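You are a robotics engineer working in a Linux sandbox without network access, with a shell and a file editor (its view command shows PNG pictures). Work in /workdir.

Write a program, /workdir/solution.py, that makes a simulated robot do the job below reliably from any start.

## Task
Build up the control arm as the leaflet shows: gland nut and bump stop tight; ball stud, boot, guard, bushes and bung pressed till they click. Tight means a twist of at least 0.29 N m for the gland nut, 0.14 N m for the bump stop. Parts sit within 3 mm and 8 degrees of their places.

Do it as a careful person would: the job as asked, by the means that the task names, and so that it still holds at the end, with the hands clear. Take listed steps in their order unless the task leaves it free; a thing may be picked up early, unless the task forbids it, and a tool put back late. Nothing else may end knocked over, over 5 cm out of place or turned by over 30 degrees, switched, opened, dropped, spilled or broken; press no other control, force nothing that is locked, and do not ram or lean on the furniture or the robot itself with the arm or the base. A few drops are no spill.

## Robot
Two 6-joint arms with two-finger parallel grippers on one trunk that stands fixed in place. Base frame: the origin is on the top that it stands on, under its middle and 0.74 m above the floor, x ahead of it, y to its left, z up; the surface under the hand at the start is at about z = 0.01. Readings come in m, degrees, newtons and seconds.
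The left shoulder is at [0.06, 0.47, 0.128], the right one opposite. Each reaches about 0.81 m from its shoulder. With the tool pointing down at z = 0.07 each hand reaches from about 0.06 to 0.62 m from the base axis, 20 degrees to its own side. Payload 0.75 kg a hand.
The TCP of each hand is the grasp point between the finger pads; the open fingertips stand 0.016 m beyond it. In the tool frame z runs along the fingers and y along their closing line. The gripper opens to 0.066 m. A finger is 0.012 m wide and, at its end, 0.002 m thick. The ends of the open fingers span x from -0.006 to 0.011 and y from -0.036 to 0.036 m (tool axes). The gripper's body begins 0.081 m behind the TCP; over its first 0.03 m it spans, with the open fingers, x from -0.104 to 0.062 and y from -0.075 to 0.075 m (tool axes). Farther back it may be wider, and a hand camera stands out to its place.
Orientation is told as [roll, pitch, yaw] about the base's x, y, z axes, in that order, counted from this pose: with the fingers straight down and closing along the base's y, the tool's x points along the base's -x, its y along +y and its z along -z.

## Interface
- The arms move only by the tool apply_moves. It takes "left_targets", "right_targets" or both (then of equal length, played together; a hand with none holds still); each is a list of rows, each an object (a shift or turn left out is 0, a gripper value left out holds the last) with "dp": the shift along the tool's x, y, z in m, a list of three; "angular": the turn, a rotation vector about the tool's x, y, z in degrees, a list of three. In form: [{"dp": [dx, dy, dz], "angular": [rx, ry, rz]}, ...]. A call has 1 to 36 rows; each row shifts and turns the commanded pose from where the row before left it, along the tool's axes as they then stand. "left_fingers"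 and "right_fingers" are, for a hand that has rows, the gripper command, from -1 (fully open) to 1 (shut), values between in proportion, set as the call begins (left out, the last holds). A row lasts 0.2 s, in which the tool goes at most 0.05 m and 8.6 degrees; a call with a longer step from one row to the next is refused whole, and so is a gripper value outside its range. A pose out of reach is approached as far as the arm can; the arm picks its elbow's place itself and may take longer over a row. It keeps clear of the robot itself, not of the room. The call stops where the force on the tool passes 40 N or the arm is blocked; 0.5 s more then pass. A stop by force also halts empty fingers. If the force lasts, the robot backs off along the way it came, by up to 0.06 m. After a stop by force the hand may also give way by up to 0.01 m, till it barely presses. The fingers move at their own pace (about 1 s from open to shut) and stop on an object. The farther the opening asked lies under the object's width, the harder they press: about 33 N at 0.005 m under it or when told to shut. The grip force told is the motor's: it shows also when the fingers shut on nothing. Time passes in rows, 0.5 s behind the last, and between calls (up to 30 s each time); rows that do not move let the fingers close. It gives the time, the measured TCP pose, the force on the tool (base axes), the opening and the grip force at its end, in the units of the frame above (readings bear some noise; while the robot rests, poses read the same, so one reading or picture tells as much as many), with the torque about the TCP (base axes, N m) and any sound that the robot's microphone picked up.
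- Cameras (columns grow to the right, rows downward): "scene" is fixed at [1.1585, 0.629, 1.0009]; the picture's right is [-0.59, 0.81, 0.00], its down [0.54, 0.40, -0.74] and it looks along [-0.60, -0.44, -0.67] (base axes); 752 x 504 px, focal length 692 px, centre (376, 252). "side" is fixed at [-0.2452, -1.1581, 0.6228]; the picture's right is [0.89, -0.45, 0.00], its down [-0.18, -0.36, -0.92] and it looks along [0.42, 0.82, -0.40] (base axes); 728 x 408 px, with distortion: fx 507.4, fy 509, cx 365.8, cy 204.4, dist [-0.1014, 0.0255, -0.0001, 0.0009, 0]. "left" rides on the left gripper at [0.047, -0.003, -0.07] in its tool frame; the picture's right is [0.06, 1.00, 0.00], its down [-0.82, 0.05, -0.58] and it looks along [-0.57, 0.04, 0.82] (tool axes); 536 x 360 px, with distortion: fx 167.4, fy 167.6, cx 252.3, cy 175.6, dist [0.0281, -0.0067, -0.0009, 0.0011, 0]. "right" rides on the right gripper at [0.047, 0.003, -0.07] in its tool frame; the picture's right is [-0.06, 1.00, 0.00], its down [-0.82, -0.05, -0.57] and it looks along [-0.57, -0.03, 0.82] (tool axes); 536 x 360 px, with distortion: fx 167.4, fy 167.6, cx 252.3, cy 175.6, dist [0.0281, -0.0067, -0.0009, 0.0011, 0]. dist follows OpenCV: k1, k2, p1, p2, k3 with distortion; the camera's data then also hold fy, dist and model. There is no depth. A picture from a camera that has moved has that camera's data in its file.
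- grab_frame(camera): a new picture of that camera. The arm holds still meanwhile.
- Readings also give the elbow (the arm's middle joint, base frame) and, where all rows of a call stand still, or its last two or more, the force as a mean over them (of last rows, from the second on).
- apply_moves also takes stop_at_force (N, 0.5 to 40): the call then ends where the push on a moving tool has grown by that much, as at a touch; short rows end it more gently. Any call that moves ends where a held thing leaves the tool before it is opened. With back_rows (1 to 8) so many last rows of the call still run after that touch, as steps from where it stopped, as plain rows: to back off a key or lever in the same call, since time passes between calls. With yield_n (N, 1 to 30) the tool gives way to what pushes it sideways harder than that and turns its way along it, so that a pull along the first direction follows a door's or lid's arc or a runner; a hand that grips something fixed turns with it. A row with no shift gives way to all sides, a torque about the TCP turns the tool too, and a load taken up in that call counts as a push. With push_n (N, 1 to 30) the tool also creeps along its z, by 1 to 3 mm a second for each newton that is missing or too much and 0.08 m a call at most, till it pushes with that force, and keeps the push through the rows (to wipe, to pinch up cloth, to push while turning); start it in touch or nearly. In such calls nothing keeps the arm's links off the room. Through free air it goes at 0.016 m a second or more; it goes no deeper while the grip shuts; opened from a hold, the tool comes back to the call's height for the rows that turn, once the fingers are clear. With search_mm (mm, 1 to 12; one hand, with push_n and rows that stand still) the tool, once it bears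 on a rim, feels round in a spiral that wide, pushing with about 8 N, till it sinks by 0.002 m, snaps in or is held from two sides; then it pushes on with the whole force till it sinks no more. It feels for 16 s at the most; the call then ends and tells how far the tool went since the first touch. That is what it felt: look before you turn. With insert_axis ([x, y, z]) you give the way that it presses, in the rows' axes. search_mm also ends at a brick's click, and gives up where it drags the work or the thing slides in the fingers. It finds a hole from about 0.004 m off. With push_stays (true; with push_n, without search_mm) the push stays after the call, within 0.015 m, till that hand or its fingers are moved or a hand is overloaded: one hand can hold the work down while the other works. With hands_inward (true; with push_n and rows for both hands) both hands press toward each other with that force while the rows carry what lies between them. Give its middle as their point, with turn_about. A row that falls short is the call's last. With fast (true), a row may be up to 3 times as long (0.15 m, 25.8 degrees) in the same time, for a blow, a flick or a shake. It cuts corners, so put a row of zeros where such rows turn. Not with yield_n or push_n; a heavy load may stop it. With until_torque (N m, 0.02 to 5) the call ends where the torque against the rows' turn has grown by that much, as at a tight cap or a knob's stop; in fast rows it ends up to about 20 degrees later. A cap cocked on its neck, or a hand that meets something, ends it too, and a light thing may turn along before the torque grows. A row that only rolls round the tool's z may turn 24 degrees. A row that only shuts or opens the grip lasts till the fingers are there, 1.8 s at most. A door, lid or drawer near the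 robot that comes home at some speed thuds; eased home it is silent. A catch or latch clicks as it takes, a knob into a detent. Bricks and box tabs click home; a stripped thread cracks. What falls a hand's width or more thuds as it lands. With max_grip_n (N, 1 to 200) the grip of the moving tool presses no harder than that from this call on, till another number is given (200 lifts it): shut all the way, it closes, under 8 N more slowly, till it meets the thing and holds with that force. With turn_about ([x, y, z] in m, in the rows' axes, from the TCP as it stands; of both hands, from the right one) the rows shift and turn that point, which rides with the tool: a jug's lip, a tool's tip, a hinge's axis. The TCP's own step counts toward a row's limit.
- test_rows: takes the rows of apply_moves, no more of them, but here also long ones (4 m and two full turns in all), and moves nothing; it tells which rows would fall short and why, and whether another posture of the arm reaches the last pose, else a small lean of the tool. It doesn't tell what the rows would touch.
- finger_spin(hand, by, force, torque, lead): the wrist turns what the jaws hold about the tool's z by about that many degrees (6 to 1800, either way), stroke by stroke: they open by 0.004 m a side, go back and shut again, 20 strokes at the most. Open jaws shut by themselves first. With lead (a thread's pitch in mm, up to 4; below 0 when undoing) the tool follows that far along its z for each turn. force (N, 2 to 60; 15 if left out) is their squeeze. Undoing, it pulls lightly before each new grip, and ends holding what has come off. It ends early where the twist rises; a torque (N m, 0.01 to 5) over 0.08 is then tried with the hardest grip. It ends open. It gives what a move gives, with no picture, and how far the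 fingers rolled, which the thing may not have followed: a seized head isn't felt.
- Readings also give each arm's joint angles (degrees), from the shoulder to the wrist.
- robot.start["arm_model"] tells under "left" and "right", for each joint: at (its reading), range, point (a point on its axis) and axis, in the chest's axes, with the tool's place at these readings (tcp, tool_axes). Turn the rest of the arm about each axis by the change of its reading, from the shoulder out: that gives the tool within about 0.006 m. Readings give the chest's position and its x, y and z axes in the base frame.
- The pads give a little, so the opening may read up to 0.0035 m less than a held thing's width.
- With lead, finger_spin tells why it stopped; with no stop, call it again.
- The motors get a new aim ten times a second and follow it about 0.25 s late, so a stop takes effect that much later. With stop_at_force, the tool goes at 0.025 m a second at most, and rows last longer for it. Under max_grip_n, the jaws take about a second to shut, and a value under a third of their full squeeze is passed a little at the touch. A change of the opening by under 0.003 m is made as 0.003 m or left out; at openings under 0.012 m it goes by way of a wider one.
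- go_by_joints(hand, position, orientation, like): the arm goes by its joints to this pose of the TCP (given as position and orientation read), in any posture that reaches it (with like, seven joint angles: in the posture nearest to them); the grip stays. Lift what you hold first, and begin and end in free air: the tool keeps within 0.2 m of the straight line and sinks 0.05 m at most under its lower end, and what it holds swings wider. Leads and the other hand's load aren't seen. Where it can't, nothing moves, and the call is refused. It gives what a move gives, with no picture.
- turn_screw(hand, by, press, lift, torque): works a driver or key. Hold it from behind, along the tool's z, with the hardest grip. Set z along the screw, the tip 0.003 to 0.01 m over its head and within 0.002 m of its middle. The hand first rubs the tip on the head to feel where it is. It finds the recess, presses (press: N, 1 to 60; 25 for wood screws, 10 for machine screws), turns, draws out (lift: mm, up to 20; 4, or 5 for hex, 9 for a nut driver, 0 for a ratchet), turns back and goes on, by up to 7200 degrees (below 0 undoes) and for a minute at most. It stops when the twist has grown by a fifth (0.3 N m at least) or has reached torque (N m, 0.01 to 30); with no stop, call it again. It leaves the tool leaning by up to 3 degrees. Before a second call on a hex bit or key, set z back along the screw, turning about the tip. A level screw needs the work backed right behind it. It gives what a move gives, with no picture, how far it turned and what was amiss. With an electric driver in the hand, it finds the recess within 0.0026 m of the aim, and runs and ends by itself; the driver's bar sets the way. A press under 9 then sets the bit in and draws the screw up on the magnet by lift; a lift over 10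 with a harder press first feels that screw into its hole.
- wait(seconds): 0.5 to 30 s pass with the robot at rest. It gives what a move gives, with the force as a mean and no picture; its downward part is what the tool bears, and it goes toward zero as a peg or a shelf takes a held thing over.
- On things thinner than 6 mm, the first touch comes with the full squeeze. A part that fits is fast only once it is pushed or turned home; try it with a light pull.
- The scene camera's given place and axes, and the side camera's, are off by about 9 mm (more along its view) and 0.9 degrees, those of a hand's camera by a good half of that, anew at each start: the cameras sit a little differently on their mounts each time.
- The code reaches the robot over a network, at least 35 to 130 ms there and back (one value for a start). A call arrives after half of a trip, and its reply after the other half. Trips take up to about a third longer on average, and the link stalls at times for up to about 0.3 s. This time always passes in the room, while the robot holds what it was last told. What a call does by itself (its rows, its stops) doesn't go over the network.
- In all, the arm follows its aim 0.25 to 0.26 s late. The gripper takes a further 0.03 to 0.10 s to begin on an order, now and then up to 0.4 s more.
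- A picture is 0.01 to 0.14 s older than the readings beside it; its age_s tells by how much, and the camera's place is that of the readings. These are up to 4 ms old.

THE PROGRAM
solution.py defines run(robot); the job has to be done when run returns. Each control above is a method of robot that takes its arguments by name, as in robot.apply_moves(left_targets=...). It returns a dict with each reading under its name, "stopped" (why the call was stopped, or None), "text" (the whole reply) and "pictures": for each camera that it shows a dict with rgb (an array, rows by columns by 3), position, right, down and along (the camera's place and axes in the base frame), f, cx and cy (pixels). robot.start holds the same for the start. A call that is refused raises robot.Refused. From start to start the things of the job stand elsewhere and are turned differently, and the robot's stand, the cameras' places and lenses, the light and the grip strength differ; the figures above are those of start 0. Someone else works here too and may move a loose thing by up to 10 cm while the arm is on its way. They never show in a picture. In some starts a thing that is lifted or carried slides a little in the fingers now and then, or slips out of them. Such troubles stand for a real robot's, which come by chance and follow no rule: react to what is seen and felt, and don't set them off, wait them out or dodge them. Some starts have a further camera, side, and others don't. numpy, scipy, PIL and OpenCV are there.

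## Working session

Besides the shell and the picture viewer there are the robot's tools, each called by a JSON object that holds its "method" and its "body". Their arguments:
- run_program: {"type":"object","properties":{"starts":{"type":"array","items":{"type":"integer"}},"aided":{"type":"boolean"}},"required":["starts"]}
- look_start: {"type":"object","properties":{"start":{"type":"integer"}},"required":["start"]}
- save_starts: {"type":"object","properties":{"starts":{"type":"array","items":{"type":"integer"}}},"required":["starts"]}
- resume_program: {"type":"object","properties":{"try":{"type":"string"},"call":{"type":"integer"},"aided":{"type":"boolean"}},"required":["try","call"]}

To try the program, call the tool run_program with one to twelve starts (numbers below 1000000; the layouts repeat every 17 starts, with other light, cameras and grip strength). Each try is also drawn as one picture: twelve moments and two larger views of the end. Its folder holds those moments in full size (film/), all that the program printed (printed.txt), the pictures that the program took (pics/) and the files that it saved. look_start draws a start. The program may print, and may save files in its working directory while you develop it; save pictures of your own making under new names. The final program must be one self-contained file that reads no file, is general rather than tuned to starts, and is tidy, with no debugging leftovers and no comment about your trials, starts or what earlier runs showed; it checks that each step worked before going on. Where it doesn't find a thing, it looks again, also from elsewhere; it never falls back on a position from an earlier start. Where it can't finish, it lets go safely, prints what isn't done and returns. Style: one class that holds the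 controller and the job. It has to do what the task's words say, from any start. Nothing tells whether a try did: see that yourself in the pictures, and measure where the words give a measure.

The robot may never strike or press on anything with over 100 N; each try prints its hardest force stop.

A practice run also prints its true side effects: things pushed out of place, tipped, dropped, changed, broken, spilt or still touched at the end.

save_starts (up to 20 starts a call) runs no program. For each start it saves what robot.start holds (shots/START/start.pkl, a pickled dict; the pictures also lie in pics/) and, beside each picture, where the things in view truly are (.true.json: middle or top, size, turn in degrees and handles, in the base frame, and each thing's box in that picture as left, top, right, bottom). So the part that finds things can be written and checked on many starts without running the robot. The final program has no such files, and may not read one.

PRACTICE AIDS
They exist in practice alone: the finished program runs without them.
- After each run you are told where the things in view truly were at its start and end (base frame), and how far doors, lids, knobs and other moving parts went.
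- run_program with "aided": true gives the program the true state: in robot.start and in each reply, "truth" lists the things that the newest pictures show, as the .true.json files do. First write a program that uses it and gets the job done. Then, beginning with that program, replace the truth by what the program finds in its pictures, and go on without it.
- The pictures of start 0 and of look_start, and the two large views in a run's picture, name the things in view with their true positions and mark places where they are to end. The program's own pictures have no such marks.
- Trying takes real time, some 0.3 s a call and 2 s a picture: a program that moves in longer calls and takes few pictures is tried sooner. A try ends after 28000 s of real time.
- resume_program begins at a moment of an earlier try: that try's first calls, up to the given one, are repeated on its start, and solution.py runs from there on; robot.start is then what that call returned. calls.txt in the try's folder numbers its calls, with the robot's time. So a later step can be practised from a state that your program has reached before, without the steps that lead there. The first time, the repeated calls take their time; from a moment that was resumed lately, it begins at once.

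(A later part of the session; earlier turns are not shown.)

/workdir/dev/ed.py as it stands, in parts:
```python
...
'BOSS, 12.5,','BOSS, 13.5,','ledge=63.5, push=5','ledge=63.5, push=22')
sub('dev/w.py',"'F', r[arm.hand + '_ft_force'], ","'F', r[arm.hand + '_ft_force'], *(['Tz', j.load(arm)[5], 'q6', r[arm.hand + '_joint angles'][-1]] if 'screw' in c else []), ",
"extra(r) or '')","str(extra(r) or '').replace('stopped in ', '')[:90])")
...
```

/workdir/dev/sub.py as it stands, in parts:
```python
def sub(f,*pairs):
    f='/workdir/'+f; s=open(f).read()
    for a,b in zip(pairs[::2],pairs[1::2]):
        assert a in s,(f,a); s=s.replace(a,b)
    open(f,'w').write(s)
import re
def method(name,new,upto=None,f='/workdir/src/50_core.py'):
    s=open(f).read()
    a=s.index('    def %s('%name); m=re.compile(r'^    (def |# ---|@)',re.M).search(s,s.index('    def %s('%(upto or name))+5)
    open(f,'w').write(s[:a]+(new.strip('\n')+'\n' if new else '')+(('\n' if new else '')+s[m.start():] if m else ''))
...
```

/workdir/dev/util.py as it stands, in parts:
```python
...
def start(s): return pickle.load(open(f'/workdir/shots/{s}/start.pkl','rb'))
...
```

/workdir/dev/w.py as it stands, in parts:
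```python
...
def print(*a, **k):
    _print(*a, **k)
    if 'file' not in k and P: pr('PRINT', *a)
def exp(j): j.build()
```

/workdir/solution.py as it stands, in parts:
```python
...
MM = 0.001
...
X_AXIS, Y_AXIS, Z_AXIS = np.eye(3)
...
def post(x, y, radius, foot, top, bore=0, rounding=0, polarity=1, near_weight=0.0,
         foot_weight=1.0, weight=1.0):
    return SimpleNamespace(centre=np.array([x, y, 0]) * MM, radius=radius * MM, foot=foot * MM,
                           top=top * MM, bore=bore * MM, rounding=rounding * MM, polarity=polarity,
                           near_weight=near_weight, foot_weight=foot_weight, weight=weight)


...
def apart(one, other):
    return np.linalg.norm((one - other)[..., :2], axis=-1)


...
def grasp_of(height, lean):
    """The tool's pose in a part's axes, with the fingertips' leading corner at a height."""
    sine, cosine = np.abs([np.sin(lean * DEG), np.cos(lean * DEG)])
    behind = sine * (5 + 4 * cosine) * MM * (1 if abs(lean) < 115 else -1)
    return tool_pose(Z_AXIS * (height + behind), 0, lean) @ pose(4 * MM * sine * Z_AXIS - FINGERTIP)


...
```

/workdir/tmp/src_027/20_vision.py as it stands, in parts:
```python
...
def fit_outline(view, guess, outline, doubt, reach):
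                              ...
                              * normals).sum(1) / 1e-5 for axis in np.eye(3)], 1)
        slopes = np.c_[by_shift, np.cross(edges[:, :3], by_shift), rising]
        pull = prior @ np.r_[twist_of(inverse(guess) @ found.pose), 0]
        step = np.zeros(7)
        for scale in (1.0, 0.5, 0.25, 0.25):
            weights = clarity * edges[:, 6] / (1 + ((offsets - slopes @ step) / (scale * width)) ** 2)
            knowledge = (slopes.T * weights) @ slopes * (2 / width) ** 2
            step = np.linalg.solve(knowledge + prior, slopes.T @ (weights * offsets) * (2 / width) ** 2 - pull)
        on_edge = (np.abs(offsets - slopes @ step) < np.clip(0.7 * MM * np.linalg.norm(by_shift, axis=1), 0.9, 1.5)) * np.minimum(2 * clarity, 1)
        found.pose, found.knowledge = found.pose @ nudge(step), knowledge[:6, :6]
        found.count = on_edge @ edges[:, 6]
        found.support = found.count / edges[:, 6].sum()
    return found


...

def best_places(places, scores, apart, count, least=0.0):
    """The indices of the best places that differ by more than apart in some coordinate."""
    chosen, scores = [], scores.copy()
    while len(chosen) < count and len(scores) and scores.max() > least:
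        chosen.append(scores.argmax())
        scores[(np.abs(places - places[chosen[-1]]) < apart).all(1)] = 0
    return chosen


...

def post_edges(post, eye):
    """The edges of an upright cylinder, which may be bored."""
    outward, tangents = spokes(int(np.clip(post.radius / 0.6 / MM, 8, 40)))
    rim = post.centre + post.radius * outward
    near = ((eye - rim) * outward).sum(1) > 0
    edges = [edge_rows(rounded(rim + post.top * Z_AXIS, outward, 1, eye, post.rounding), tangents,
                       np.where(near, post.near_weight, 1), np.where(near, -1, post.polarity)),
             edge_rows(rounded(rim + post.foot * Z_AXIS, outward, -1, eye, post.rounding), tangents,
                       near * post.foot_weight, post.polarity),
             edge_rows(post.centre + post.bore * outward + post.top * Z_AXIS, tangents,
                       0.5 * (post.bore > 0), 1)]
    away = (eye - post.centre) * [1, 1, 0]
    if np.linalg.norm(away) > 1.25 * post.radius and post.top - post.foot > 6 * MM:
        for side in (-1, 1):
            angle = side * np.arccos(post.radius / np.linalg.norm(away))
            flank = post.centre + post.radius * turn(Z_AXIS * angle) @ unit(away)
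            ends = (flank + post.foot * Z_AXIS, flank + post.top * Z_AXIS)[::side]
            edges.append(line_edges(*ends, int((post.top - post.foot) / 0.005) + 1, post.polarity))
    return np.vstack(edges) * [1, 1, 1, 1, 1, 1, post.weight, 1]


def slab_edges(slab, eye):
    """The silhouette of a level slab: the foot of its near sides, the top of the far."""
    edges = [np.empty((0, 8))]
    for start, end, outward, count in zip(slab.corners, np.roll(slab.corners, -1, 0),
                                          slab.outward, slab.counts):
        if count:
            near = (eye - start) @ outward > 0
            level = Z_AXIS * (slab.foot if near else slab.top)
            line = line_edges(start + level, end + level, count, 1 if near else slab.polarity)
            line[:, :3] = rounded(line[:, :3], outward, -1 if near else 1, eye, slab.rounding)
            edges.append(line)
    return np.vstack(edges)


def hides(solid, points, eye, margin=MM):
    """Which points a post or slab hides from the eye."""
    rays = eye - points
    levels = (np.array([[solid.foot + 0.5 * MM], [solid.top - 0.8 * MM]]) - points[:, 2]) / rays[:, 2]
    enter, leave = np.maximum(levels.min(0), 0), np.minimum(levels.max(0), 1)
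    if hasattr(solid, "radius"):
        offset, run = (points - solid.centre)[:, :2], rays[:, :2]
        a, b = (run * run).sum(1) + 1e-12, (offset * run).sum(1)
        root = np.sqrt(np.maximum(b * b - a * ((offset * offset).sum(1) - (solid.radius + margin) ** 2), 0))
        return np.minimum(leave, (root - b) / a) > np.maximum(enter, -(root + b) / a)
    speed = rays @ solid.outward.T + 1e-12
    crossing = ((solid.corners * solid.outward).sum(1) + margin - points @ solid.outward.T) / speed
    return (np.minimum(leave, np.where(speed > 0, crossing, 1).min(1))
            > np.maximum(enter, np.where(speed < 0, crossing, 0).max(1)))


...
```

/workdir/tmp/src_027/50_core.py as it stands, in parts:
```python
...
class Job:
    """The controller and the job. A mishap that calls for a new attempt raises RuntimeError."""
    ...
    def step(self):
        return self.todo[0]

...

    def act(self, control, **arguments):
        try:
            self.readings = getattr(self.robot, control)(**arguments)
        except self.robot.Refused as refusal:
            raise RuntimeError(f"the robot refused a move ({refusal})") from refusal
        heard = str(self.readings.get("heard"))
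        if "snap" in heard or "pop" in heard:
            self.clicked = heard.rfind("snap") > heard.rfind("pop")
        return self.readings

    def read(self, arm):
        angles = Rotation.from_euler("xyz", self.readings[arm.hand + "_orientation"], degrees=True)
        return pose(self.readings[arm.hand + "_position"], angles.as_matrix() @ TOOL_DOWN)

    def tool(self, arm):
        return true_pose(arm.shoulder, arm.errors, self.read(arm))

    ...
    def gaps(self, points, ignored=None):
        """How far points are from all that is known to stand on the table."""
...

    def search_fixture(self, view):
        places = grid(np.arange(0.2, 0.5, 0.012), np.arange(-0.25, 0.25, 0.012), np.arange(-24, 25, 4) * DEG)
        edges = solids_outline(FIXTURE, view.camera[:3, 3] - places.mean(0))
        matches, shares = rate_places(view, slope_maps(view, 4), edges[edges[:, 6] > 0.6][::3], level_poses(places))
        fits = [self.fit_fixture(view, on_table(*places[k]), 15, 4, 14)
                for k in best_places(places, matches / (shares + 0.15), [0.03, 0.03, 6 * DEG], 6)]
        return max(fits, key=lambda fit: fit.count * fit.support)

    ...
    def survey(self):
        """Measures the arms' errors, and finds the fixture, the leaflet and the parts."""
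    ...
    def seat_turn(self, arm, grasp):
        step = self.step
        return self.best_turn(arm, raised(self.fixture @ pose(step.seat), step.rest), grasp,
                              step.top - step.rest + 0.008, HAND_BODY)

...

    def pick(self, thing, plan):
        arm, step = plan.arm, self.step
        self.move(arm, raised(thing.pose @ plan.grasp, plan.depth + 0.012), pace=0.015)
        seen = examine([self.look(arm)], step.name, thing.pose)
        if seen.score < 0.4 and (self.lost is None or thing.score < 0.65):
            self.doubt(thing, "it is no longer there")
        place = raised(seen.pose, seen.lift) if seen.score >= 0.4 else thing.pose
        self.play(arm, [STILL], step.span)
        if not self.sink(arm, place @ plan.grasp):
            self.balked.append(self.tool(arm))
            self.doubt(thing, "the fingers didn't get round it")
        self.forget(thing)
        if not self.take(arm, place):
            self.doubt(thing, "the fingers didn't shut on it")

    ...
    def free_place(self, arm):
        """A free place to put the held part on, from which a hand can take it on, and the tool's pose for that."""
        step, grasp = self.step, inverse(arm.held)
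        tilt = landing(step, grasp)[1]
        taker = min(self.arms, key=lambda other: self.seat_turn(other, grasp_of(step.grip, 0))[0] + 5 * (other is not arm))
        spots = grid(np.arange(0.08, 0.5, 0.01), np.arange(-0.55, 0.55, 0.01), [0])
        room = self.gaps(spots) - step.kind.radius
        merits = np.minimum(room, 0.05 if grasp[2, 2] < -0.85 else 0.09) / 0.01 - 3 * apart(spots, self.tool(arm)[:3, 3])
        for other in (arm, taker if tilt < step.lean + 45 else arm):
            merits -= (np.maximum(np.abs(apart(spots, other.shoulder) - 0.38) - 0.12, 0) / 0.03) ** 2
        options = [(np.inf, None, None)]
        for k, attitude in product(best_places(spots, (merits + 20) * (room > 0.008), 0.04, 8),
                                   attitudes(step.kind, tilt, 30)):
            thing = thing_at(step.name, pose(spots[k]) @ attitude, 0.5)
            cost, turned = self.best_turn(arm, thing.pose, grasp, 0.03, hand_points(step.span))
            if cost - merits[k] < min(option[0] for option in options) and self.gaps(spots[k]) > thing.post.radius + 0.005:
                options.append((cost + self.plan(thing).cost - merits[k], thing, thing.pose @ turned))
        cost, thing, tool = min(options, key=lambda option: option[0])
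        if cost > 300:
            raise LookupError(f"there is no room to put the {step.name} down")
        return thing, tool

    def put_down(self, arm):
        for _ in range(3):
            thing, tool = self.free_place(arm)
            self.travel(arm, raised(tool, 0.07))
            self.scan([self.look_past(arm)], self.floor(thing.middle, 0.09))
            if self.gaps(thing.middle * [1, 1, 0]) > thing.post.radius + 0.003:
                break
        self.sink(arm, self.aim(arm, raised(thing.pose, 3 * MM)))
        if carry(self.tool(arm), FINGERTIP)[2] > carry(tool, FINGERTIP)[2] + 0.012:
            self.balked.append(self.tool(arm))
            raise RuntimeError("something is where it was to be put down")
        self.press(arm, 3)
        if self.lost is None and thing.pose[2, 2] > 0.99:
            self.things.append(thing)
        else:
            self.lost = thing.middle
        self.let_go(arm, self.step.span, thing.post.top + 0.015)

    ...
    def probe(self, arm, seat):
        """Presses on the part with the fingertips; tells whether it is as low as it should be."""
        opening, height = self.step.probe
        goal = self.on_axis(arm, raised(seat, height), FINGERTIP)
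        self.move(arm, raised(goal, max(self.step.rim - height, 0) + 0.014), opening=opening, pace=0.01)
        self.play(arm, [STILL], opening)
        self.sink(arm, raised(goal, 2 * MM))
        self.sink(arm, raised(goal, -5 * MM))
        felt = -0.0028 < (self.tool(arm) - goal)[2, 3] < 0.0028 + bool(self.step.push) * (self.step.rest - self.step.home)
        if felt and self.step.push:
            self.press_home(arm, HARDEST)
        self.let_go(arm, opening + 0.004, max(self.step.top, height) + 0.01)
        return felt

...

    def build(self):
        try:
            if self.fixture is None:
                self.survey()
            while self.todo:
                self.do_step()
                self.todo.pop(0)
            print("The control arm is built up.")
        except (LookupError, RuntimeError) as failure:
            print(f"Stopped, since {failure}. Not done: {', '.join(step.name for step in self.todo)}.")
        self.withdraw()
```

```bash
cd /workdir/dev; python3 - <<'EOF'
from sub import *
import re
sub('src/20_vision.py',
'''        on_edge = (np.abs(offsets - slopes @ step) < np.clip(0.7 * MM * np.linalg.norm(by_shift, axis=1), 0.9, 1.5)) * np.minimum(2 * clarity, 1)
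''','''        slack = np.clip(0.7 * MM * np.linalg.norm(by_shift, axis=1), 0.9, 1.5)
        on_edge = (np.abs(offsets - slopes @ step) < slack) * np.minimum(2 * clarity, 1)
''',
'def best_places(places, scores, apart, count','def best_places(places, scores, spacing, count',
'differ by more than apart in some','differ by more than the spacing in some',
'places[chosen[-1]]) < apart)','places[chosen[-1]]) < spacing)')
f='/workdir/src/20_vision.py'; s=open(f).read()
a=s.index('def post_edges'); b=s.index('def hides')
blk=s[a:b]
blk=re.sub(r'\b(post|slab)\.(?=[a-z])','solid.',blk).replace('def post_edges(post,','def post_edges(solid,').replace('def slab_edges(slab,','def slab_edges(solid,')
blk=blk.replace('level = Z_AXIS','rise = Z_AXIS').replace('start + level, end + level','start + rise, end + rise')
open(f,'w').write(s[:a]+blk+s[b:])
sub('src/50_core.py',
'''        taker = min(self.arms, key=lambda other: self.seat_turn(other, grasp_of(step.grip, 0))[0] + 5 * (other is not arm))
''','''        straight = grasp_of(step.grip, 0)
        taker = min(self.arms, key=lambda other: self.seat_turn(other, straight)[0] + 5 * (other is not arm))
''',
'''        merits = np.minimum(room, 0.05 if grasp[2, 2] < -0.85 else 0.09) / 0.01 - 3 * apart(spots, self.tool(arm)[:3, 3])
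''','''        ample = 0.05 if grasp[2, 2] < -0.85 else 0.09
        merits = np.minimum(room, ample) / 0.01 - 3 * apart(spots, self.tool(arm)[:3, 3])
''',
'''            if cost - merits[k] < min(option[0] for option in options) and self.gaps(spots[k]) > thing.post.radius + 0.005:
''','''            if (cost - merits[k] < min(option[0] for option in options)
                    and self.gaps(spots[k]) > thing.post.radius + 0.005):
''',
'''        felt = -0.0028 < (self.tool(arm) - goal)[2, 3] < 0.0028 + bool(self.step.push) * (self.step.rest - self.step.home)
''','''        proud = self.step.rest - self.step.home if self.step.push else 0
        felt = -0.0028 < (self.tool(arm) - goal)[2, 3] < 0.0028 + proud
''',
'''            if self.fixture is None:
                self.survey()
''','''            self.survey()
''',
'''    def pick(self, thing, plan):
''','''    def pick(self, thing, plan):
        """Takes a last close look at the part, and picks it up."""
''',
'''    def put_down(self, arm):
''','''    def put_down(self, arm):
        """Sets the held part down on the table, to be taken in another grip."""
''',
'''    def act(self, control, **arguments):
''','''    def act(self, control, **arguments):
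        """Calls a control of the robot, keeps its readings, and listens for a click."""
''',
'''    def search_fixture(self, view):
''','''    def search_fixture(self, view):
        """Finds the clamped control arm wherever it stands before the robot."""
''',
'''    def build(self):
''','''    def build(self):
        """Does the leaflet's steps in their order, and tells what isn't done."""
''')
sub('dev/w.py','def exp(j): j.build()','''def exp(j):
    if j.fixture is not None: Job.survey = lambda j: None
    j.build()''')
EOF
python3 build.py; cd ..; awk 'length>120 {print FILENAME": "FNR": "length}' solution.py; python3 -c "
import ast;ast.parse(open('solution.py').read())"; python3 -c "import solution"; diff <(cat tmp/src_027/20_vision.py) src/20_vision.py | grep '^>' ; grep -n -B1 -A1 '^$' solution.py | head -0; python3 - <<'EOF'
import re
s=open('/workdir/solution.py').read(); print([s[:m.start()].count('\n') for m in re.finditer(r'\n{4,}',s)]); print(s[-300:])
EOF
grep -n -i "truth\|trial\|debug\|todo:\|open(\|start [0-9]" solution.py; rm -rf __pycache__
```

```text
>         slack = np.clip(0.7 * MM * np.linalg.norm(by_shift, axis=1), 0.9, 1.5)
>         on_edge = (np.abs(offsets - slopes @ step) < slack) * np.minimum(2 * clarity, 1)
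> def best_places(places, scores, spacing, count, least=0.0):
>     """The indices of the best places that differ by more than the spacing in some coordinate."""
>         scores[(np.abs(places - places[chosen[-1]]) < spacing).all(1)] = 0
> def post_edges(solid, eye):
>     outward, tangents = spokes(int(np.clip(solid.radius / 0.6 / MM, 8, 40)))
>     rim = solid.centre + solid.radius * outward
>     edges = [edge_rows(rounded(rim + solid.top * Z_AXIS, outward, 1, eye, solid.rounding), tangents,
>                        np.where(near, solid.near_weight, 1), np.where(near, -1, solid.polarity)),
>              edge_rows(rounded(rim + solid.foot * Z_AXIS, outward, -1, eye, solid.rounding), tangents,
>                        near * solid.foot_weight, solid.polarity),
>              edge_rows(solid.centre + solid.bore * outward + solid.top * Z_AXIS, tangents,
>                        0.5 * (solid.bore > 0), 1)]
>     away = (eye - solid.centre) * [1, 1, 0]
>     if np.linalg.norm(away) > 1.25 * solid.radius and solid.top - solid.foot > 6 * MM:
>             angle = side * np.arccos(solid.radius / np.linalg.norm(away))
>             flank = solid.centre + solid.radius * turn(Z_AXIS * angle) @ unit(away)
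>             ends = (flank + solid.foot * Z_AXIS, flank + solid.top * Z_AXIS)[::side]
>             edges.append(line_edges(*ends, int((solid.top - solid.foot) / 0.005) + 1, solid.polarity))
>     return np.vstack(edges) * [1, 1, 1, 1, 1, 1, solid.weight, 1]
> def slab_edges(solid, eye):
>     for start, end, outward, count in zip(solid.corners, np.roll(solid.corners, -1, 0),
>                                           solid.outward, solid.counts):
>             rise = Z_AXIS * (solid.foot if near else solid.top)
>             line = line_edges(start + rise, end + rise, count, 1 if near else solid.polarity)
>             line[:, :3] = rounded(line[:, :3], outward, -1 if near else 1, eye, solid.rounding)
[]
         self.todo.pop(0)
            print("The control arm is built up.")
        except (LookupError, RuntimeError) as failure:
            print(f"Stopped, since {failure}. Not done: {', '.join(step.name for step in self.todo)}.")
        self.withdraw()


def run(robot):
    Job(robot).build()

1690:            while self.todo:
```

{"method": "run_program", "body": {"starts": [31,32,33,34,35,36,37,38,39,40]}}

```text
start 31: the program ran to its end; ended at 772 s after 574 calls; force stops 0; side effects: none; picture: runs/028_start31/film.png
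truly, at the start (base frame, m): ball cup middle [0.497, 0.215, 0.009], turned -33.0 degrees; bearing ring middle [0.295, 0.2, 0.005], turned -16.0 degrees; bush sleeve middle [0.128, -0.311, 0.024], turned 31.0 degrees; bush sleeve middle [0.507, -0.507, 0.024], turned -168.0 degrees; ball stud middle [0.319, 0.412, 0.047], turned 48.0 degrees; gland nut middle [0.087, 0.213, 0.009], turned 10.0 degrees; joint boot middle [0.414, 0.388, 0.012], turned 12.0 degrees; stud guard middle [0.211, 0.215, 0.033], turned -133.0 degrees; small arm bush middle [0.476, -0.132, 0.022], turned -2.0 degrees; large arm bush middle [0.116, -0.071, 0.022], turned -113.0 degrees; bump stop middle [0.591, -0.367, 0.02], turned -155.0 degrees; drain bung middle [0.323, -0.381, 0.01], turned -22.0 degrees; leaflet middle [0.637, 0.02, 0.133], turned -90.0 degrees
truly, at the end (base frame, m): ball cup middle [0.285, 0.1, 0.046], turned -28.0 degrees; bearing ring middle [0.285, 0.1, 0.059], turned -75.0 degrees; bush sleeve middle [0.385, -0.205, 0.046], turned 13.0 degrees; bush sleeve middle [0.26, -0.135, 0.046], turned -106.0 degrees; ball stud middle [0.285, 0.1, 0.089], turned 5.0 degrees; gland nut middle [0.285, 0.1, 0.065], turned 28.0 degrees; joint boot middle [0.285, 0.1, 0.081], turned -33.0 degrees; stud guard middle [0.285, 0.1, 0.104], turned -104.0 degrees; small arm bush middle [0.26, -0.135, 0.045], turned 13.0 degrees; large arm bush middle [0.385, -0.205, 0.045], turned -143.0 degrees; bump stop middle [0.283, 0.005, 0.074], turned -96.0 degrees; drain bung middle [0.337, -0.125, 0.063], turned 7.0 degrees; parts bin middle [0.665, -0.58, 0.063], turned -88.0 degrees
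The control arm is built up.

start 32: the program ran to its end; ended at 922 s after 606 calls; force stops 0; side effects: none; picture: runs/028_start32/film.png
truly, at the start (base frame, m): ball cup middle [0.328, 0.317, 0.009], turned -1.0 degrees; bearing ring middle [0.225, 0.334, 0.005], turned -141.0 degrees; bush sleeve middle [0.378, -0.361, 0.024], turned -157.0 degrees; bush sleeve middle [0.157, -0.226, 0.024], turned 28.0 degrees; ball stud middle [0.435, 0.279, 0.047], turned 28.0 degrees; gland nut middle [0.532, 0.208, 0.009], turned -11.0 degrees; joint boot middle [0.152, 0.353, 0.012], turned 20.0 degrees; stud guard middle [0.418, 0.415, 0.033], turned 129.0 degrees; small arm bush middle [0.185, -0.316, 0.022], turned 120.0 degrees; large arm bush middle [0.538, -0.199, 0.022], turned 114.0 degrees; bump stop middle [0.512, -0.416, 0.02], turned 56.0 degrees; drain bung middle [0.31, -0.457, 0.01], turned 124.0 degrees; leaflet middle [0.702, -0.098, 0.133], turned -94.0 degrees
truly, at the end (base frame, m): ball cup middle [0.335, 0.051, 0.046], turned 0.0 degrees; bearing ring middle [0.335, 0.051, 0.059], turned -157.0 degrees; bush sleeve middle [0.435, -0.255, 0.046], turned -141.0 degrees; bush sleeve middle [0.31, -0.185, 0.046], turned -2.0 degrees; ball stud middle [0.335, 0.051, 0.089], turned -2.0 degrees; gland nut middle [0.335, 0.05, 0.065], turned -52.0 degrees; joint boot middle [0.335, 0.05, 0.081], turned 22.0 degrees; stud guard middle [0.335, 0.051, 0.104], turned 100.0 degrees; small arm bush middle [0.31, -0.185, 0.045], turned 139.0 degrees; large arm bush middle [0.435, -0.255, 0.045], turned 113.0 degrees; bump stop middle [0.333, -0.045, 0.074], turned 108.0 degrees; drain bung middle [0.387, -0.175, 0.063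], turned 169.0 degrees
joint boot: it is no longer there; trying again
small arm bush: the right arm stopped: stopped in row 3 (right hand): the held thing left the tool; the commanded pose is now the measured one; trying again
small arm bush: it slipped out of the fingers; trying again
The control arm is built up.

start 33: the program ran to its end; ended at 752 s after 567 calls; force stops 0; side effects: none; picture: runs/028_start33/film.png
truly, at the start (base frame, m): ball cup middle [0.599, 0.258, 0.009], turned 175.0 degrees; bearing ring middle [0.195, 0.1, 0.005], turned 5.0 degrees; bush sleeve middle [0.304, -0.627, 0.024], turned -94.0 degrees; bush sleeve middle [0.174, -0.177, 0.024], turned 22.0 degrees; ball stud middle [0.462, 0.241, 0.047], turned 110.0 degrees; gland nut middle [0.437, 0.422, 0.009], turned -78.0 degrees; joint boot middle [0.313, 0.27, 0.012], turned 138.0 degrees; stud guard middle [0.222, 0.352, 0.033], turned 123.0 degrees; small arm bush middle [0.392, -0.41, 0.022], turned 149.0 degrees; large arm bush middle [0.539, -0.168, 0.022], turned -5.0 degrees; bump stop middle [0.341, -0.515, 0.02], turned -87.0 degrees; drain bung middle [0.176, -0.379, 0.01], turned -78.0 degrees; leaflet middle [0.701, -0.038, 0.133], turned -93.0 degrees
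truly, at the end (base frame, m): ball cup middle [0.335, 0.05, 0.046], turned 131.0 degrees; bearing ring middle [0.335, 0.05, 0.059], turned 20.0 degrees; bush sleeve middle [0.31, -0.185, 0.046], turned -2.0 degrees; bush sleeve middle [0.435, -0.255, 0.046], turned -23.0 degrees; ball stud middle [0.335, 0.05, 0.089], turned 77.0 degrees; gland nut middle [0.335, 0.05, 0.065], turned -149.0 degrees; joint boot middle [0.335, 0.05, 0.081], turned 108.0 degrees; stud guard middle [0.335, 0.05, 0.104], turned 109.0 degrees; small arm bush middle [0.31, -0.185, 0.045], turned -166.0 degrees; large arm bush middle [0.435, -0.255, 0.045], turned -5.0 degrees; bump stop middle [0.333, -0.045, 0.074], turned -18.0 degrees; drain bung middle [0.387, -0.175, 0.063], turned -79.0 degrees
The control arm is built up.

start 34: the program ran to its end; ended at 787 s after 604 calls; force stops 0; side effects: none; picture: runs/028_start34/film.png
truly, at the start (base frame, m): ball cup middle [0.239, 0.285, 0.009], turned 42.0 degrees; bearing ring middle [0.302, 0.24, 0.005], turned -110.0 degrees; bush sleeve middle [0.369, -0.367, 0.024], turned -130.0 degrees; bush sleeve middle [0.27, -0.398, 0.024], turned 164.0 degrees; ball stud middle [0.627, 0.263, 0.047], turned 116.0 degrees; gland nut middle [0.555, 0.162, 0.009], turned 138.0 degrees; joint boot middle [0.552, 0.426, 0.012], turned -136.0 degrees; stud guard middle [0.453, 0.298, 0.033], turned 168.0 degrees; small arm bush middle [0.123, -0.222, 0.022], turned 38.0 degrees; large arm bush middle [0.434, -0.456, 0.022], turned -137.0 degrees; bump stop middle [0.215, -0.48, 0.02], turned 30.0 degrees; drain bung middle [0.328, -0.487, 0.01], turned -18.0 degrees; leaflet middle [0.663, -0.132, 0.133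], turned -95.0 degrees
truly, at the end (base frame, m): ball cup middle [0.335, 0.05, 0.046], turned 23.0 degrees; bearing ring middle [0.335, 0.05, 0.059], turned -125.0 degrees; bush sleeve middle [0.435, -0.255, 0.046], turned -116.0 degrees; bush sleeve middle [0.31, -0.185, 0.046], turned -169.0 degrees; ball stud middle [0.335, 0.05, 0.089], turned 73.0 degrees; gland nut middle [0.335, 0.05, 0.065], turned 102.0 degrees; joint boot middle [0.335, 0.05, 0.081], turned 165.0 degrees; stud guard middle [0.335, 0.05, 0.104], turned 138.0 degrees; small arm bush middle [0.31, -0.185, 0.045], turned 8.0 degrees; large arm bush middle [0.435, -0.255, 0.045], turned -108.0 degrees; bump stop middle [0.333, -0.045, 0.074], turned -25.0 degrees; drain bung middle [0.387, -0.175, 0.063], turned 27.0 degrees
The control arm is built up.

start 35: the program ran to its end; ended at 1160 s after 719 calls; force stops 0; side effects: none; picture: runs/028_start35/film.png
truly, at the start (base frame, m): ball cup middle [0.483, 0.424, 0.009], turned 147.0 degrees; bearing ring middle [0.273, 0.297, 0.005], turned -122.0 degrees; bush sleeve middle [0.473, -0.327, 0.024], turned -149.0 degrees; bush sleeve middle [0.489, -0.209, 0.024], turned 117.0 degrees; ball stud middle [0.167, 0.244, 0.047], turned -28.0 degrees; gland nut middle [0.533, 0.187, 0.009], turned -165.0 degrees; joint boot middle [0.603, 0.294, 0.012], turned -129.0 degrees; stud guard middle [0.431, 0.559, 0.033], turned 97.0 degrees; small arm bush middle [0.218, -0.293, 0.022], turned -95.0 degrees; large arm bush middle [0.303, -0.386, 0.022], turned 133.0 degrees; bump stop middle [0.401, -0.377, 0.02], turned -155.0 degrees; drain bung middle [0.543, -0.179, 0.01], turned 45.0 degrees; leaflet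 middle [0.692, -0.015, 0.133], turned -94.0 degrees
truly, at the end (base frame, m): ball cup middle [0.335, 0.15, 0.046], turned 112.0 degrees; bearing ring middle [0.335, 0.15, 0.059], turned -123.0 degrees; bush sleeve middle [0.31, -0.085, 0.046], turned -118.0 degrees; bush sleeve middle [0.435, -0.155, 0.046], turned -168.0 degrees; ball stud middle [0.335, 0.15, 0.089], turned -14.0 degrees; gland nut middle [0.335, 0.15, 0.065], turned 156.0 degrees; joint boot middle [0.335, 0.15, 0.081], turned -162.0 degrees; stud guard middle [0.335, 0.15, 0.104], turned 37.0 degrees; small arm bush middle [0.31, -0.085, 0.045], turned -73.0 degrees; large arm bush middle [0.435, -0.155, 0.045], turned 147.0 degrees; bump stop middle [0.333, 0.055, 0.074], turned -115.0 degrees; drain bung middle [0.387, -0.075, 0.063], turned 57.0 degrees; parts bin middle [0.715, -0.53, 0.063], turned -88.0 degrees
ball stud: it slipped out of the fingers; trying again
gland nut: it slipped out of the fingers; trying again
stud guard: it is no longer there; trying again
The control arm is built up.

start 36: the program ran to its end; ended at 1133 s after 694 calls; force stops 0; side effects: none; picture: runs/028_start36/film.png
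truly, at the start (base frame, m): ball cup middle [0.372, 0.42, 0.009], turned 157.0 degrees; bearing ring middle [0.172, 0.128, 0.005], turned 135.0 degrees; bush sleeve middle [0.491, -0.113, 0.024], turned -93.0 degrees; bush sleeve middle [0.336, -0.355, 0.024], turned 171.0 degrees; ball stud middle [0.295, 0.323, 0.047], turned -147.0 degrees; gland nut middle [0.51, 0.198, 0.009], turned -176.0 degrees; joint boot middle [0.149, 0.347, 0.012], turned -148.0 degrees; stud guard middle [0.222, 0.411, 0.033], turned 79.0 degrees; small arm bush middle [0.507, -0.04, 0.022], turned 33.0 degrees; large arm bush middle [0.095, -0.242, 0.022], turned -102.0 degrees; bump stop middle [0.371, -0.213, 0.02], turned -133.0 degrees; drain bung middle [0.296, -0.468, 0.01], turned 171.0 degrees; leaflet middle [0.676, 0.011, 0.133], turned -89.0 degrees
truly, at the end (base frame, m): ball cup middle [0.285, 0.199, 0.046], turned 112.0 degrees; bearing ring middle [0.285, 0.2, 0.059], turned 101.0 degrees; bush sleeve middle [0.385, -0.105, 0.046], turned -81.0 degrees; bush sleeve middle [0.26, -0.035, 0.046], turned -156.0 degrees; ball stud middle [0.285, 0.199, 0.089], turned -161.0 degrees; gland nut middle [0.285, 0.2, 0.065], turned 176.0 degrees; joint boot middle [0.285, 0.2, 0.081], turned -149.0 degrees; stud guard middle [0.285, 0.199, 0.104], turned 50.0 degrees; small arm bush middle [0.26, -0.035, 0.045], turned 46.0 degrees; large arm bush middle [0.385, -0.105, 0.045], turned -148.0 degrees; bump stop middle [0.283, 0.105, 0.074], turned -57.0 degrees; drain bung middle [0.337, -0.025, 0.063], turned -133.0 degrees; parts bin middle [0.665, -0.48, 0.063], turned -88.0 degrees
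large arm bush: it is no longer there; trying again
bush sleeve: it caught on the way into its seat; trying again
bump stop: it slipped out of the fingers; trying again
The control arm is built up.

start 37: the program ran to its end; ended at 924 s after 633 calls; force stops 0; side effects: none; picture: runs/028_start37/film.png
truly, at the start (base frame, m): ball cup middle [0.257, 0.202, 0.009], turned 91.0 degrees; bearing ring middle [0.471, 0.003, 0.005], turned 88.0 degrees; bush sleeve middle [0.305, -0.403, 0.024], turned -5.0 degrees; bush sleeve middle [0.336, -0.322, 0.024], turned -42.0 degrees; ball stud middle [0.423, 0.482, 0.047], turned -20.0 degrees; gland nut middle [0.557, 0.296, 0.009], turned -60.0 degrees; joint boot middle [0.461, 0.367, 0.012], turned 131.0 degrees; stud guard middle [0.314, 0.317, 0.033], turned 80.0 degrees; small arm bush middle [0.413, -0.334, 0.022], turned 97.0 degrees; large arm bush middle [0.457, -0.475, 0.022], turned 3.0 degrees; bump stop middle [0.087, -0.175, 0.02], turned 162.0 degrees; drain bung middle [0.491, -0.178, 0.01], turned 94.0 degrees; leaflet middle [0.659, -0.052, 0.133], turned -94.0 degrees
truly, at the end (base frame, m): ball cup middle [0.285, 0.1, 0.046], turned 88.0 degrees; bearing ring middle [0.285, 0.1, 0.059], turned 139.0 degrees; bush sleeve middle [0.26, -0.135, 0.046], turned 48.0 degrees; bush sleeve middle [0.385, -0.205, 0.046], turned -43.0 degrees; ball stud middle [0.285, 0.1, 0.089], turned -86.0 degrees; gland nut middle [0.285, 0.1, 0.065], turned -122.0 degrees; joint boot middle [0.285, 0.1, 0.081], turned 85.0 degrees; stud guard middle [0.285, 0.101, 0.106], turned 48.0 degrees; small arm bush middle [0.26, -0.135, 0.045], turned 136.0 degrees; large arm bush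 middle [0.385, -0.205, 0.045], turned 14.0 degrees; bump stop middle [0.283, 0.005, 0.074], turned 151.0 degrees; drain bung middle [0.337, -0.125, 0.063], turned 98.0 degrees; parts bin middle [0.665, -0.58, 0.063], turned -88.0 degrees
The control arm is built up.

start 38: the program ran to its end; ended at 1416 s after 913 calls; force stops 0; side effects: none; picture: runs/028_start38/film.png
truly, at the start (base frame, m): ball cup middle [0.22, -0.101, 0.009], turned 178.0 degrees; bearing ring middle [0.362, 0.35, 0.005], turned 15.0 degrees; bush sleeve middle [0.381, -0.348, 0.024], turned 20.0 degrees; bush sleeve middle [0.466, -0.379, 0.024], turned -103.0 degrees; ball stud middle [0.517, 0.194, 0.047], turned -86.0 degrees; gland nut middle [0.457, 0.464, 0.009], turned -125.0 degrees; joint boot middle [0.372, 0.441, 0.012], turned -179.0 degrees; stud guard middle [0.579, 0.309, 0.033], turned 170.0 degrees; small arm bush middle [0.172, -0.263, 0.022], turned 96.0 degrees; large arm bush middle [0.525, -0.07, 0.022], turned -175.0 degrees; bump stop middle [0.406, -0.27, 0.02], turned 86.0 degrees; drain bung middle [0.37, -0.535, 0.01], turned 103.0 degrees; leaflet middle [0.69, 0.029, 0.133], turned -84.0 degrees
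truly, at the end (base frame, m): ball cup middle [0.335, 0.15, 0.046], turned 180.0 degrees; bearing ring middle [0.335, 0.15, 0.059], turned -14.0 degrees; bush sleeve middle [0.435, -0.155, 0.046], turned 51.0 degrees; bush sleeve middle [0.31, -0.085, 0.046], turned -79.0 degrees; ball stud middle [0.335, 0.15, 0.089], turned -99.0 degrees; gland nut middle [0.335, 0.15, 0.065], turned 159.0 degrees; joint boot middle [0.335, 0.15, 0.081], turned 135.0 degrees; stud guard middle [0.335, 0.15, 0.104], turned 108.0 degrees; small arm bush middle [0.31, -0.085, 0.045], turned 98.0 degrees; large arm bush middle [0.435, -0.155, 0.045], turned 167.0 degrees; bump stop middle [0.333, 0.055, 0.074], turned -122.0 degrees; drain bung middle [0.387, -0.075, 0.063], turned 4.0 degrees; parts bin middle [0.715, -0.53, 0.063], turned -88.0 degrees
gland nut: the left arm stopped: stopped in row 3 (left hand): the held thing left the tool; the commanded pose is now the measured one; trying again
gland nut: the left arm stopped: stopped in row 2 (left hand): the held thing left the tool; the commanded pose is now the measured one; trying again
bush sleeve: it caught on the way into its seat; trying again
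bush sleeve: it caught on the way into its seat; trying again
bump stop: it slipped out of the fingers; trying again
drain bung: it didn't go home; trying again
The control arm is built up.

start 39: the program ran to its end; ended at 907 s after 631 calls; force stops 0; side effects: none; picture: runs/028_start39/film.png
truly, at the start (base frame, m): ball cup middle [0.094, 0.07, 0.009], turned 2.0 degrees; bearing ring middle [0.536, 0.432, 0.005], turned -60.0 degrees; bush sleeve middle [0.464, -0.189, 0.024], turned -145.0 degrees; bush sleeve middle [0.403, -0.332, 0.024], turned 101.0 degrees; ball stud middle [0.238, 0.317, 0.047], turned -36.0 degrees; gland nut middle [0.255, 0.395, 0.009], turned -20.0 degrees; joint boot middle [0.461, 0.349, 0.012], turned 39.0 degrees; stud guard middle [0.294, 0.602, 0.033], turned -129.0 degrees; small arm bush middle [0.16, -0.258, 0.022], turned -37.0 degrees; large arm bush middle [0.365, -0.224, 0.022], turned 125.0 degrees; bump stop middle [0.242, -0.365, 0.02], turned 66.0 degrees; drain bung middle [0.143, -0.134, 0.01], turned 149.0 degrees; leaflet middle [0.606, 0.04, 0.133], turned -88.0 degrees
truly, at the end (base frame, m): ball cup middle [0.285, 0.2, 0.046], turned -45.0 degrees; bearing ring middle [0.285, 0.2, 0.059], turned -106.0 degrees; bush sleeve middle [0.385, -0.105, 0.046], turned -115.0 degrees; bush sleeve middle [0.26, -0.035, 0.046], turned 143.0 degrees; ball stud middle [0.285, 0.2, 0.089], turned -34.0 degrees; gland nut middle [0.285, 0.2, 0.065], turned -62.0 degrees; joint boot middle [0.285, 0.2, 0.081], turned 8.0 degrees; stud guard middle [0.285, 0.2, 0.104], turned 147.0 degrees; small arm bush middle [0.26, -0.035, 0.045], turned -37.0 degrees; large arm bush middle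 [0.385, -0.105, 0.045], turned 140.0 degrees; bump stop middle [0.283, 0.105, 0.074], turned 153.0 degrees; drain bung middle [0.337, -0.025, 0.063], turned 135.0 degrees; parts bin middle [0.665, -0.48, 0.063], turned -88.0 degrees
stud guard: it is no longer there; trying again
The control arm is built up.

start 40: the program ran to its end; ended at 1228 s after 768 calls; force stops 0; side effects: none; picture: runs/028_start40/film.png
truly, at the start (base frame, m): ball cup middle [0.284, 0.389, 0.009], turned -54.0 degrees; bearing ring middle [0.106, 0.239, 0.005], turned 148.0 degrees; bush sleeve middle [0.12, -0.335, 0.024], turned -77.0 degrees; bush sleeve middle [0.424, -0.419, 0.024], turned -36.0 degrees; ball stud middle [0.424, -0.033, 0.047], turned -84.0 degrees; gland nut middle [0.364, 0.307, 0.009], turned -66.0 degrees; joint boot middle [0.089, 0.034, 0.012], turned -149.0 degrees; stud guard middle [0.443, 0.125, 0.033], turned -141.0 degrees; small arm bush middle [0.436, -0.312, 0.022], turned 92.0 degrees; large arm bush middle [0.442, -0.14, 0.022], turned -140.0 degrees; bump stop middle [0.352, -0.419, 0.02], turned 140.0 degrees; drain bung middle [0.205, -0.416, 0.01], turned 139.0 degrees; leaflet middle [0.623, -0.041, 0.133], turned -92.0 degrees
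truly, at the end (base frame, m): ball cup middle [0.235, 0.05, 0.046], turned -96.0 degrees; bearing ring middle [0.235, 0.05, 0.059], turned 163.0 degrees; bush sleeve middle [0.21, -0.185, 0.046], turned -84.0 degrees; bush sleeve middle [0.335, -0.255, 0.046], turned -6.0 degrees; ball stud middle [0.235, 0.05, 0.089], turned -56.0 degrees; gland nut middle [0.235, 0.05, 0.065], turned -107.0 degrees; joint boot middle [0.235, 0.05, 0.081], turned 165.0 degrees; stud guard middle [0.235, 0.05, 0.104], turned -156.0 degrees; small arm bush middle [0.21, -0.185, 0.045], turned 123.0 degrees; large arm bush middle [0.335, -0.255, 0.045], turned -139.0 degrees; bump stop middle [0.233, -0.045, 0.074], turned -160.0 degrees; drain bung middle [0.287, -0.175, 0.063], turned -177.0 degrees; parts bin middle [0.615, -0.63, 0.063], turned -88.0 degrees
joint boot: it slipped out of the fingers; trying again
bush sleeve: it caught on the way into its seat; trying again
The control arm is built up.
```

```bash
cd /workdir/runs/028_start37; ls; ls pics | wc -l; ls film; head -c 1200 calls.txt; echo; grep -n -i "snap\|pop\|click\|heard\|thud" calls.txt | cut -c1-250 | head -30
```

```text
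calls.txt
film
film.png
pics
printed.txt
solution.py
164
00_0s.png
01_36s.png
02_63s.png
03_125s.png
04_163s.png
05_229s.png
06_285s.png
07_403s.png
08_496s.png
09_684s.png
10_815s.png
11_924s.png
1 3.7 s apply_moves
2 8.6 s apply_moves
3 8.7 s grab_frame
4 12.2 s apply_moves
5 12.3 s grab_frame
6 15.2 s apply_moves
7 15.3 s grab_frame
8 17.6 s apply_moves
9 17.7 s grab_frame
10 20.2 s apply_moves
11 20.3 s grab_frame
12 23.2 s apply_moves
13 23.3 s grab_frame
14 25.8 s apply_moves
15 25.9 s grab_frame
16 28.4 s apply_moves
17 28.5 s grab_frame
18 31.1 s apply_moves
19 31.2 s grab_frame
20 34.0 s apply_moves
21 34.2 s grab_frame
22 36.0 s apply_moves
23 36.2 s grab_frame
24 38.6 s apply_moves
25 38.8 s grab_frame
26 43.3 s apply_moves
27 43.4 s grab_frame
28 51.2 s apply_moves
29 56.3 s apply_moves
30 56.4 s grab_frame
31 59.9 s apply_moves
32 60.1 s grab_frame
33 63.0 s apply_moves
34 63.1 s grab_frame
35 65.4 s apply_moves
36 65.5 s grab_frame
37 68.0 s apply_moves
38 68.1 s grab_frame
39 70.6 s apply_moves
40 70.7 s grab_frame
41 73.0 s apply_moves
42 73.2 s grab_frame
43 75.7 s apply_moves
44 75.8 s grab_frame
45 78.1 s apply_moves
46 78.2 s grab_frame
47 81.1 s apply_moves
48 81.2 s grab_frame
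49 83.1 s apply_moves
50 83.3 s grab_frame
51 85.8 s apply_moves
52 85.9 s grab_frame
53 90.5 s apply_moves
54 90.6 s grab_frame
55 125.2 s apply_moves
56 125.3 s grab_frame
57 12
```

View /workdir/runs/028_start37/film.png

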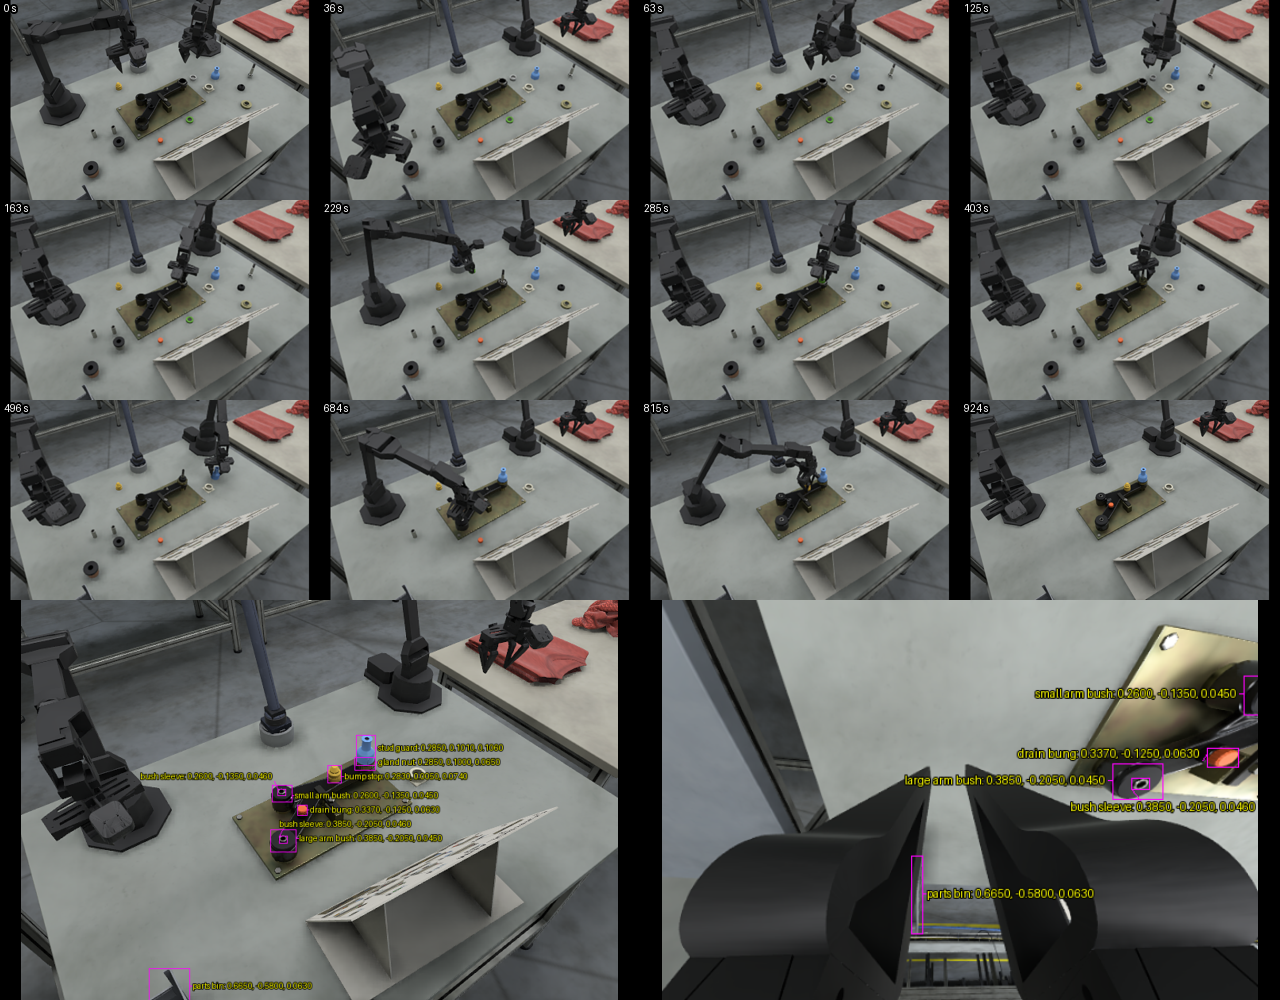

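```bash
cd /workdir/runs/028_start37; cp -r /workdir/src /workdir/tmp/src_028; awk '$2>440 && $2<560' calls.txt | sed 's/apply_moves/m/; s/grab_frame/PIC/' | tr '\n' ';'; echo; cd /workdir; grep -h -A45 "STEP stud guard" runs/027_start29/out.txt | sed 's/  */ /g' | cut -c1-170 | sed -n 12,32p
```

```text
283 441.9 s m;284 442.0 s PIC;285 443.1 s m;286 444.1 s m;287 445.4 s m;288 446.4 s m;289 447.8 s m;290 448.7 s m;291 449.7 s m;292 450.7 s m;293 452.1 s m;294 452.2 s PIC;295 456.1 s m;296 457.8 s m;297 457.9 s PIC;298 459.0 s m;299 460.1 s m;300 460.9 s m;301 462.7 s m;302 463.7 s m;303 465.0 s m;304 466.9 s m;305 467.9 s m;306 469.8 s m;307 471.6 s m;308 472.6 s m;309 473.6 s m;310 474.8 s m;311 475.8 s m;312 477.0 s m;313 478.1 s m;314 479.3 s m;315 480.5 s m;316 483.8 s m;317 484.0 s PIC;318 486.1 s m;319 486.2 s PIC;320 487.1 s m;321 488.1 s m;322 489.4 s m;323 491.0 s m;324 492.4 s m;325 493.4 s m;326 494.2 s m;327 495.6 s m;328 496.5 s m;329 497.7 s m;330 497.8 s PIC;331 500.8 s m;332 502.6 s m;333 502.7 s PIC;334 503.9 s m;335 504.9 s m;336 505.8 s m;337 507.6 s m;338 508.6 s m;339 509.9 s m;340 510.7 s m;341 512.5 s m;342 513.5 s m;343 514.6 s m;344 516.4 s m;345 517.4 s m;346 518.5 s m;347 519.5 s m;348 520.7 s m;349 522.5 s m;350 523.3 s m;351 527.5 s m;352 530.0 s m;353 530.1 s PIC;354 531.8 s m;355 532.0 s PIC;356 532.8 s m;357 533.8 s m;358 535.1 s m;359 535.9 s m;360 537.3 s m;361 538.2 s m;362 539.4 s m;363 539.5 s PIC;364 542.7 s m;365 544.5 s m;366 544.7 s PIC;367 545.9 s m;368 546.9 s m;369 547.7 s m;370 549.5 s m;371 551.4 s m;
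[323 497s] . l pick/sink tip [592. 361.7 12.3 -0.1 -0.1] w66.0 F [0.6, -0.6, 2.3] 
[324 498s] . l pick/sink tip [591.2 363.6 6.5 -0.6 0.1] w66.0 F [-3.7, 0.6, 0.4] 
[325 500s] . l pick/take/lift tip [591.6 363.9 6.5 -0.5 0.1] w44.4 F [0.0, 0.2, 2.8] 
[326 500s] . l pick/take/shut tip [591.6 363.9 6.5 -0.5 0.1] w44.4 F [-0.6, 0.2, 3.1] 
[327 502s] . l pick/take/lift part [589. 364.5 24.3 1.7 -0.3] w44.4 F [0.2, -0.1, -2.3] 
[328 502s] inhand 0.88/74 [-0.3, 0.0, 0.2, -0.2, -0.2, -0.0] grip 6.0 at [0.59, 0.364, 0.057] [([0.591, 0.364, 0.056], 2)]
[329 506s] . l install/hover/travel part [335.1 52.8 174.5 -1.7 -0.8] w44.4 F [2.9, -4.6, -0.7] 
[330 507s] . l install/hover part [335.3 51.5 153.2 -0.3 -0.2] w44.4 F [3.0, -5.1, 1.6] 
[331 507s] inhand 0.87/73 [0.1, -0.1, -0.1, -0.0, -0.1, 0.0] grip 5.9 at [0.335, 0.051, 0.186] [([0.336, 0.049, 0.185], 0)]
[331 507s] local [ 1. -0.3 0. -0.3 -0.1] 0.71/129
[332 508s] . l install/engage/sink part [ 1.5 0.5 146.3 -0.1 0.1] w44.4 F [3.2, -5.0, 2.0] 
[333 509s] . l install/engage/sink part [ 1.6 0.6 138.8 -0. -0. ] w44.4 F [3.1, -4.9, 1.4] 
[334 511s] . l install/engage/press part [ 1.3 0.8 125.6 -0. -0. ] w44.4 F [1.9, -1.6, 0.8] {'push_n': 4} 
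[335 512s] . l install/engage/sink part [ 1.3 0.2 118.9 -0.1 0.2] w44.4 F [1.9, -3.0, 1.6] 
[336 513s] . l install/engage/sink part [ 1.2 0.2 108.4 -0.2 0.3] w44.4 F [2.0, -2.7, 0.9] 
[337 514s] . l install/engage/sink part [ 1.4 -0.4 106.2 -0.3 0.5] w44.4 F [0.9, -1.7, 1.5] 
[338 515s] . l install/engage/sink part [ -0.3 -0.6 103.4 0.2 0.2] w44.4 F [-0.4, -0.8, 0.5] 
[339 516s] . l install/engage/sink part [ 0.1 1.1 100.9 0. -0.1] w44.4 F [0.5, 0.1, 1.2] 
[340 518s] . l install/engage/press part [-0.3 0.3 86.3 0. 0. ] w44.4 F [0.9, -0.5, 0.9] {'push_n': 4} 
[341 519s] . l install/engage/sink part [-0.4 -1. 82.5 -0.1 0.2] w44.4 F [-1.6, 1.0, 6.8] 
[342 521s] . l install/engage/press part [-1.4 -1. 74.8 0.2 -0.2] w44.4 F [-1.6, 2.3, 5.6] {'push_n': 4} 
```

```bash
cd /workdir; cat > dev/peek.py <<'EOF'
def run(robot):
    s = robot.start
    print({k: v for k, v in s.items() if k in ('clock', 'heard', 'stopped', 'left_position', 'left_ft_force', 'left_gripper_width')})
    r = robot.grab_frame(camera='scene')
    for t in r.get('truth') or []:
        if t['name'] in ('stud guard', 'joint boot', 'ball stud'): print({k: v for k, v in t.items() if k != 'box'})
EOF
cp dev/peek.py solution.py
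```

```text
(no output)
```

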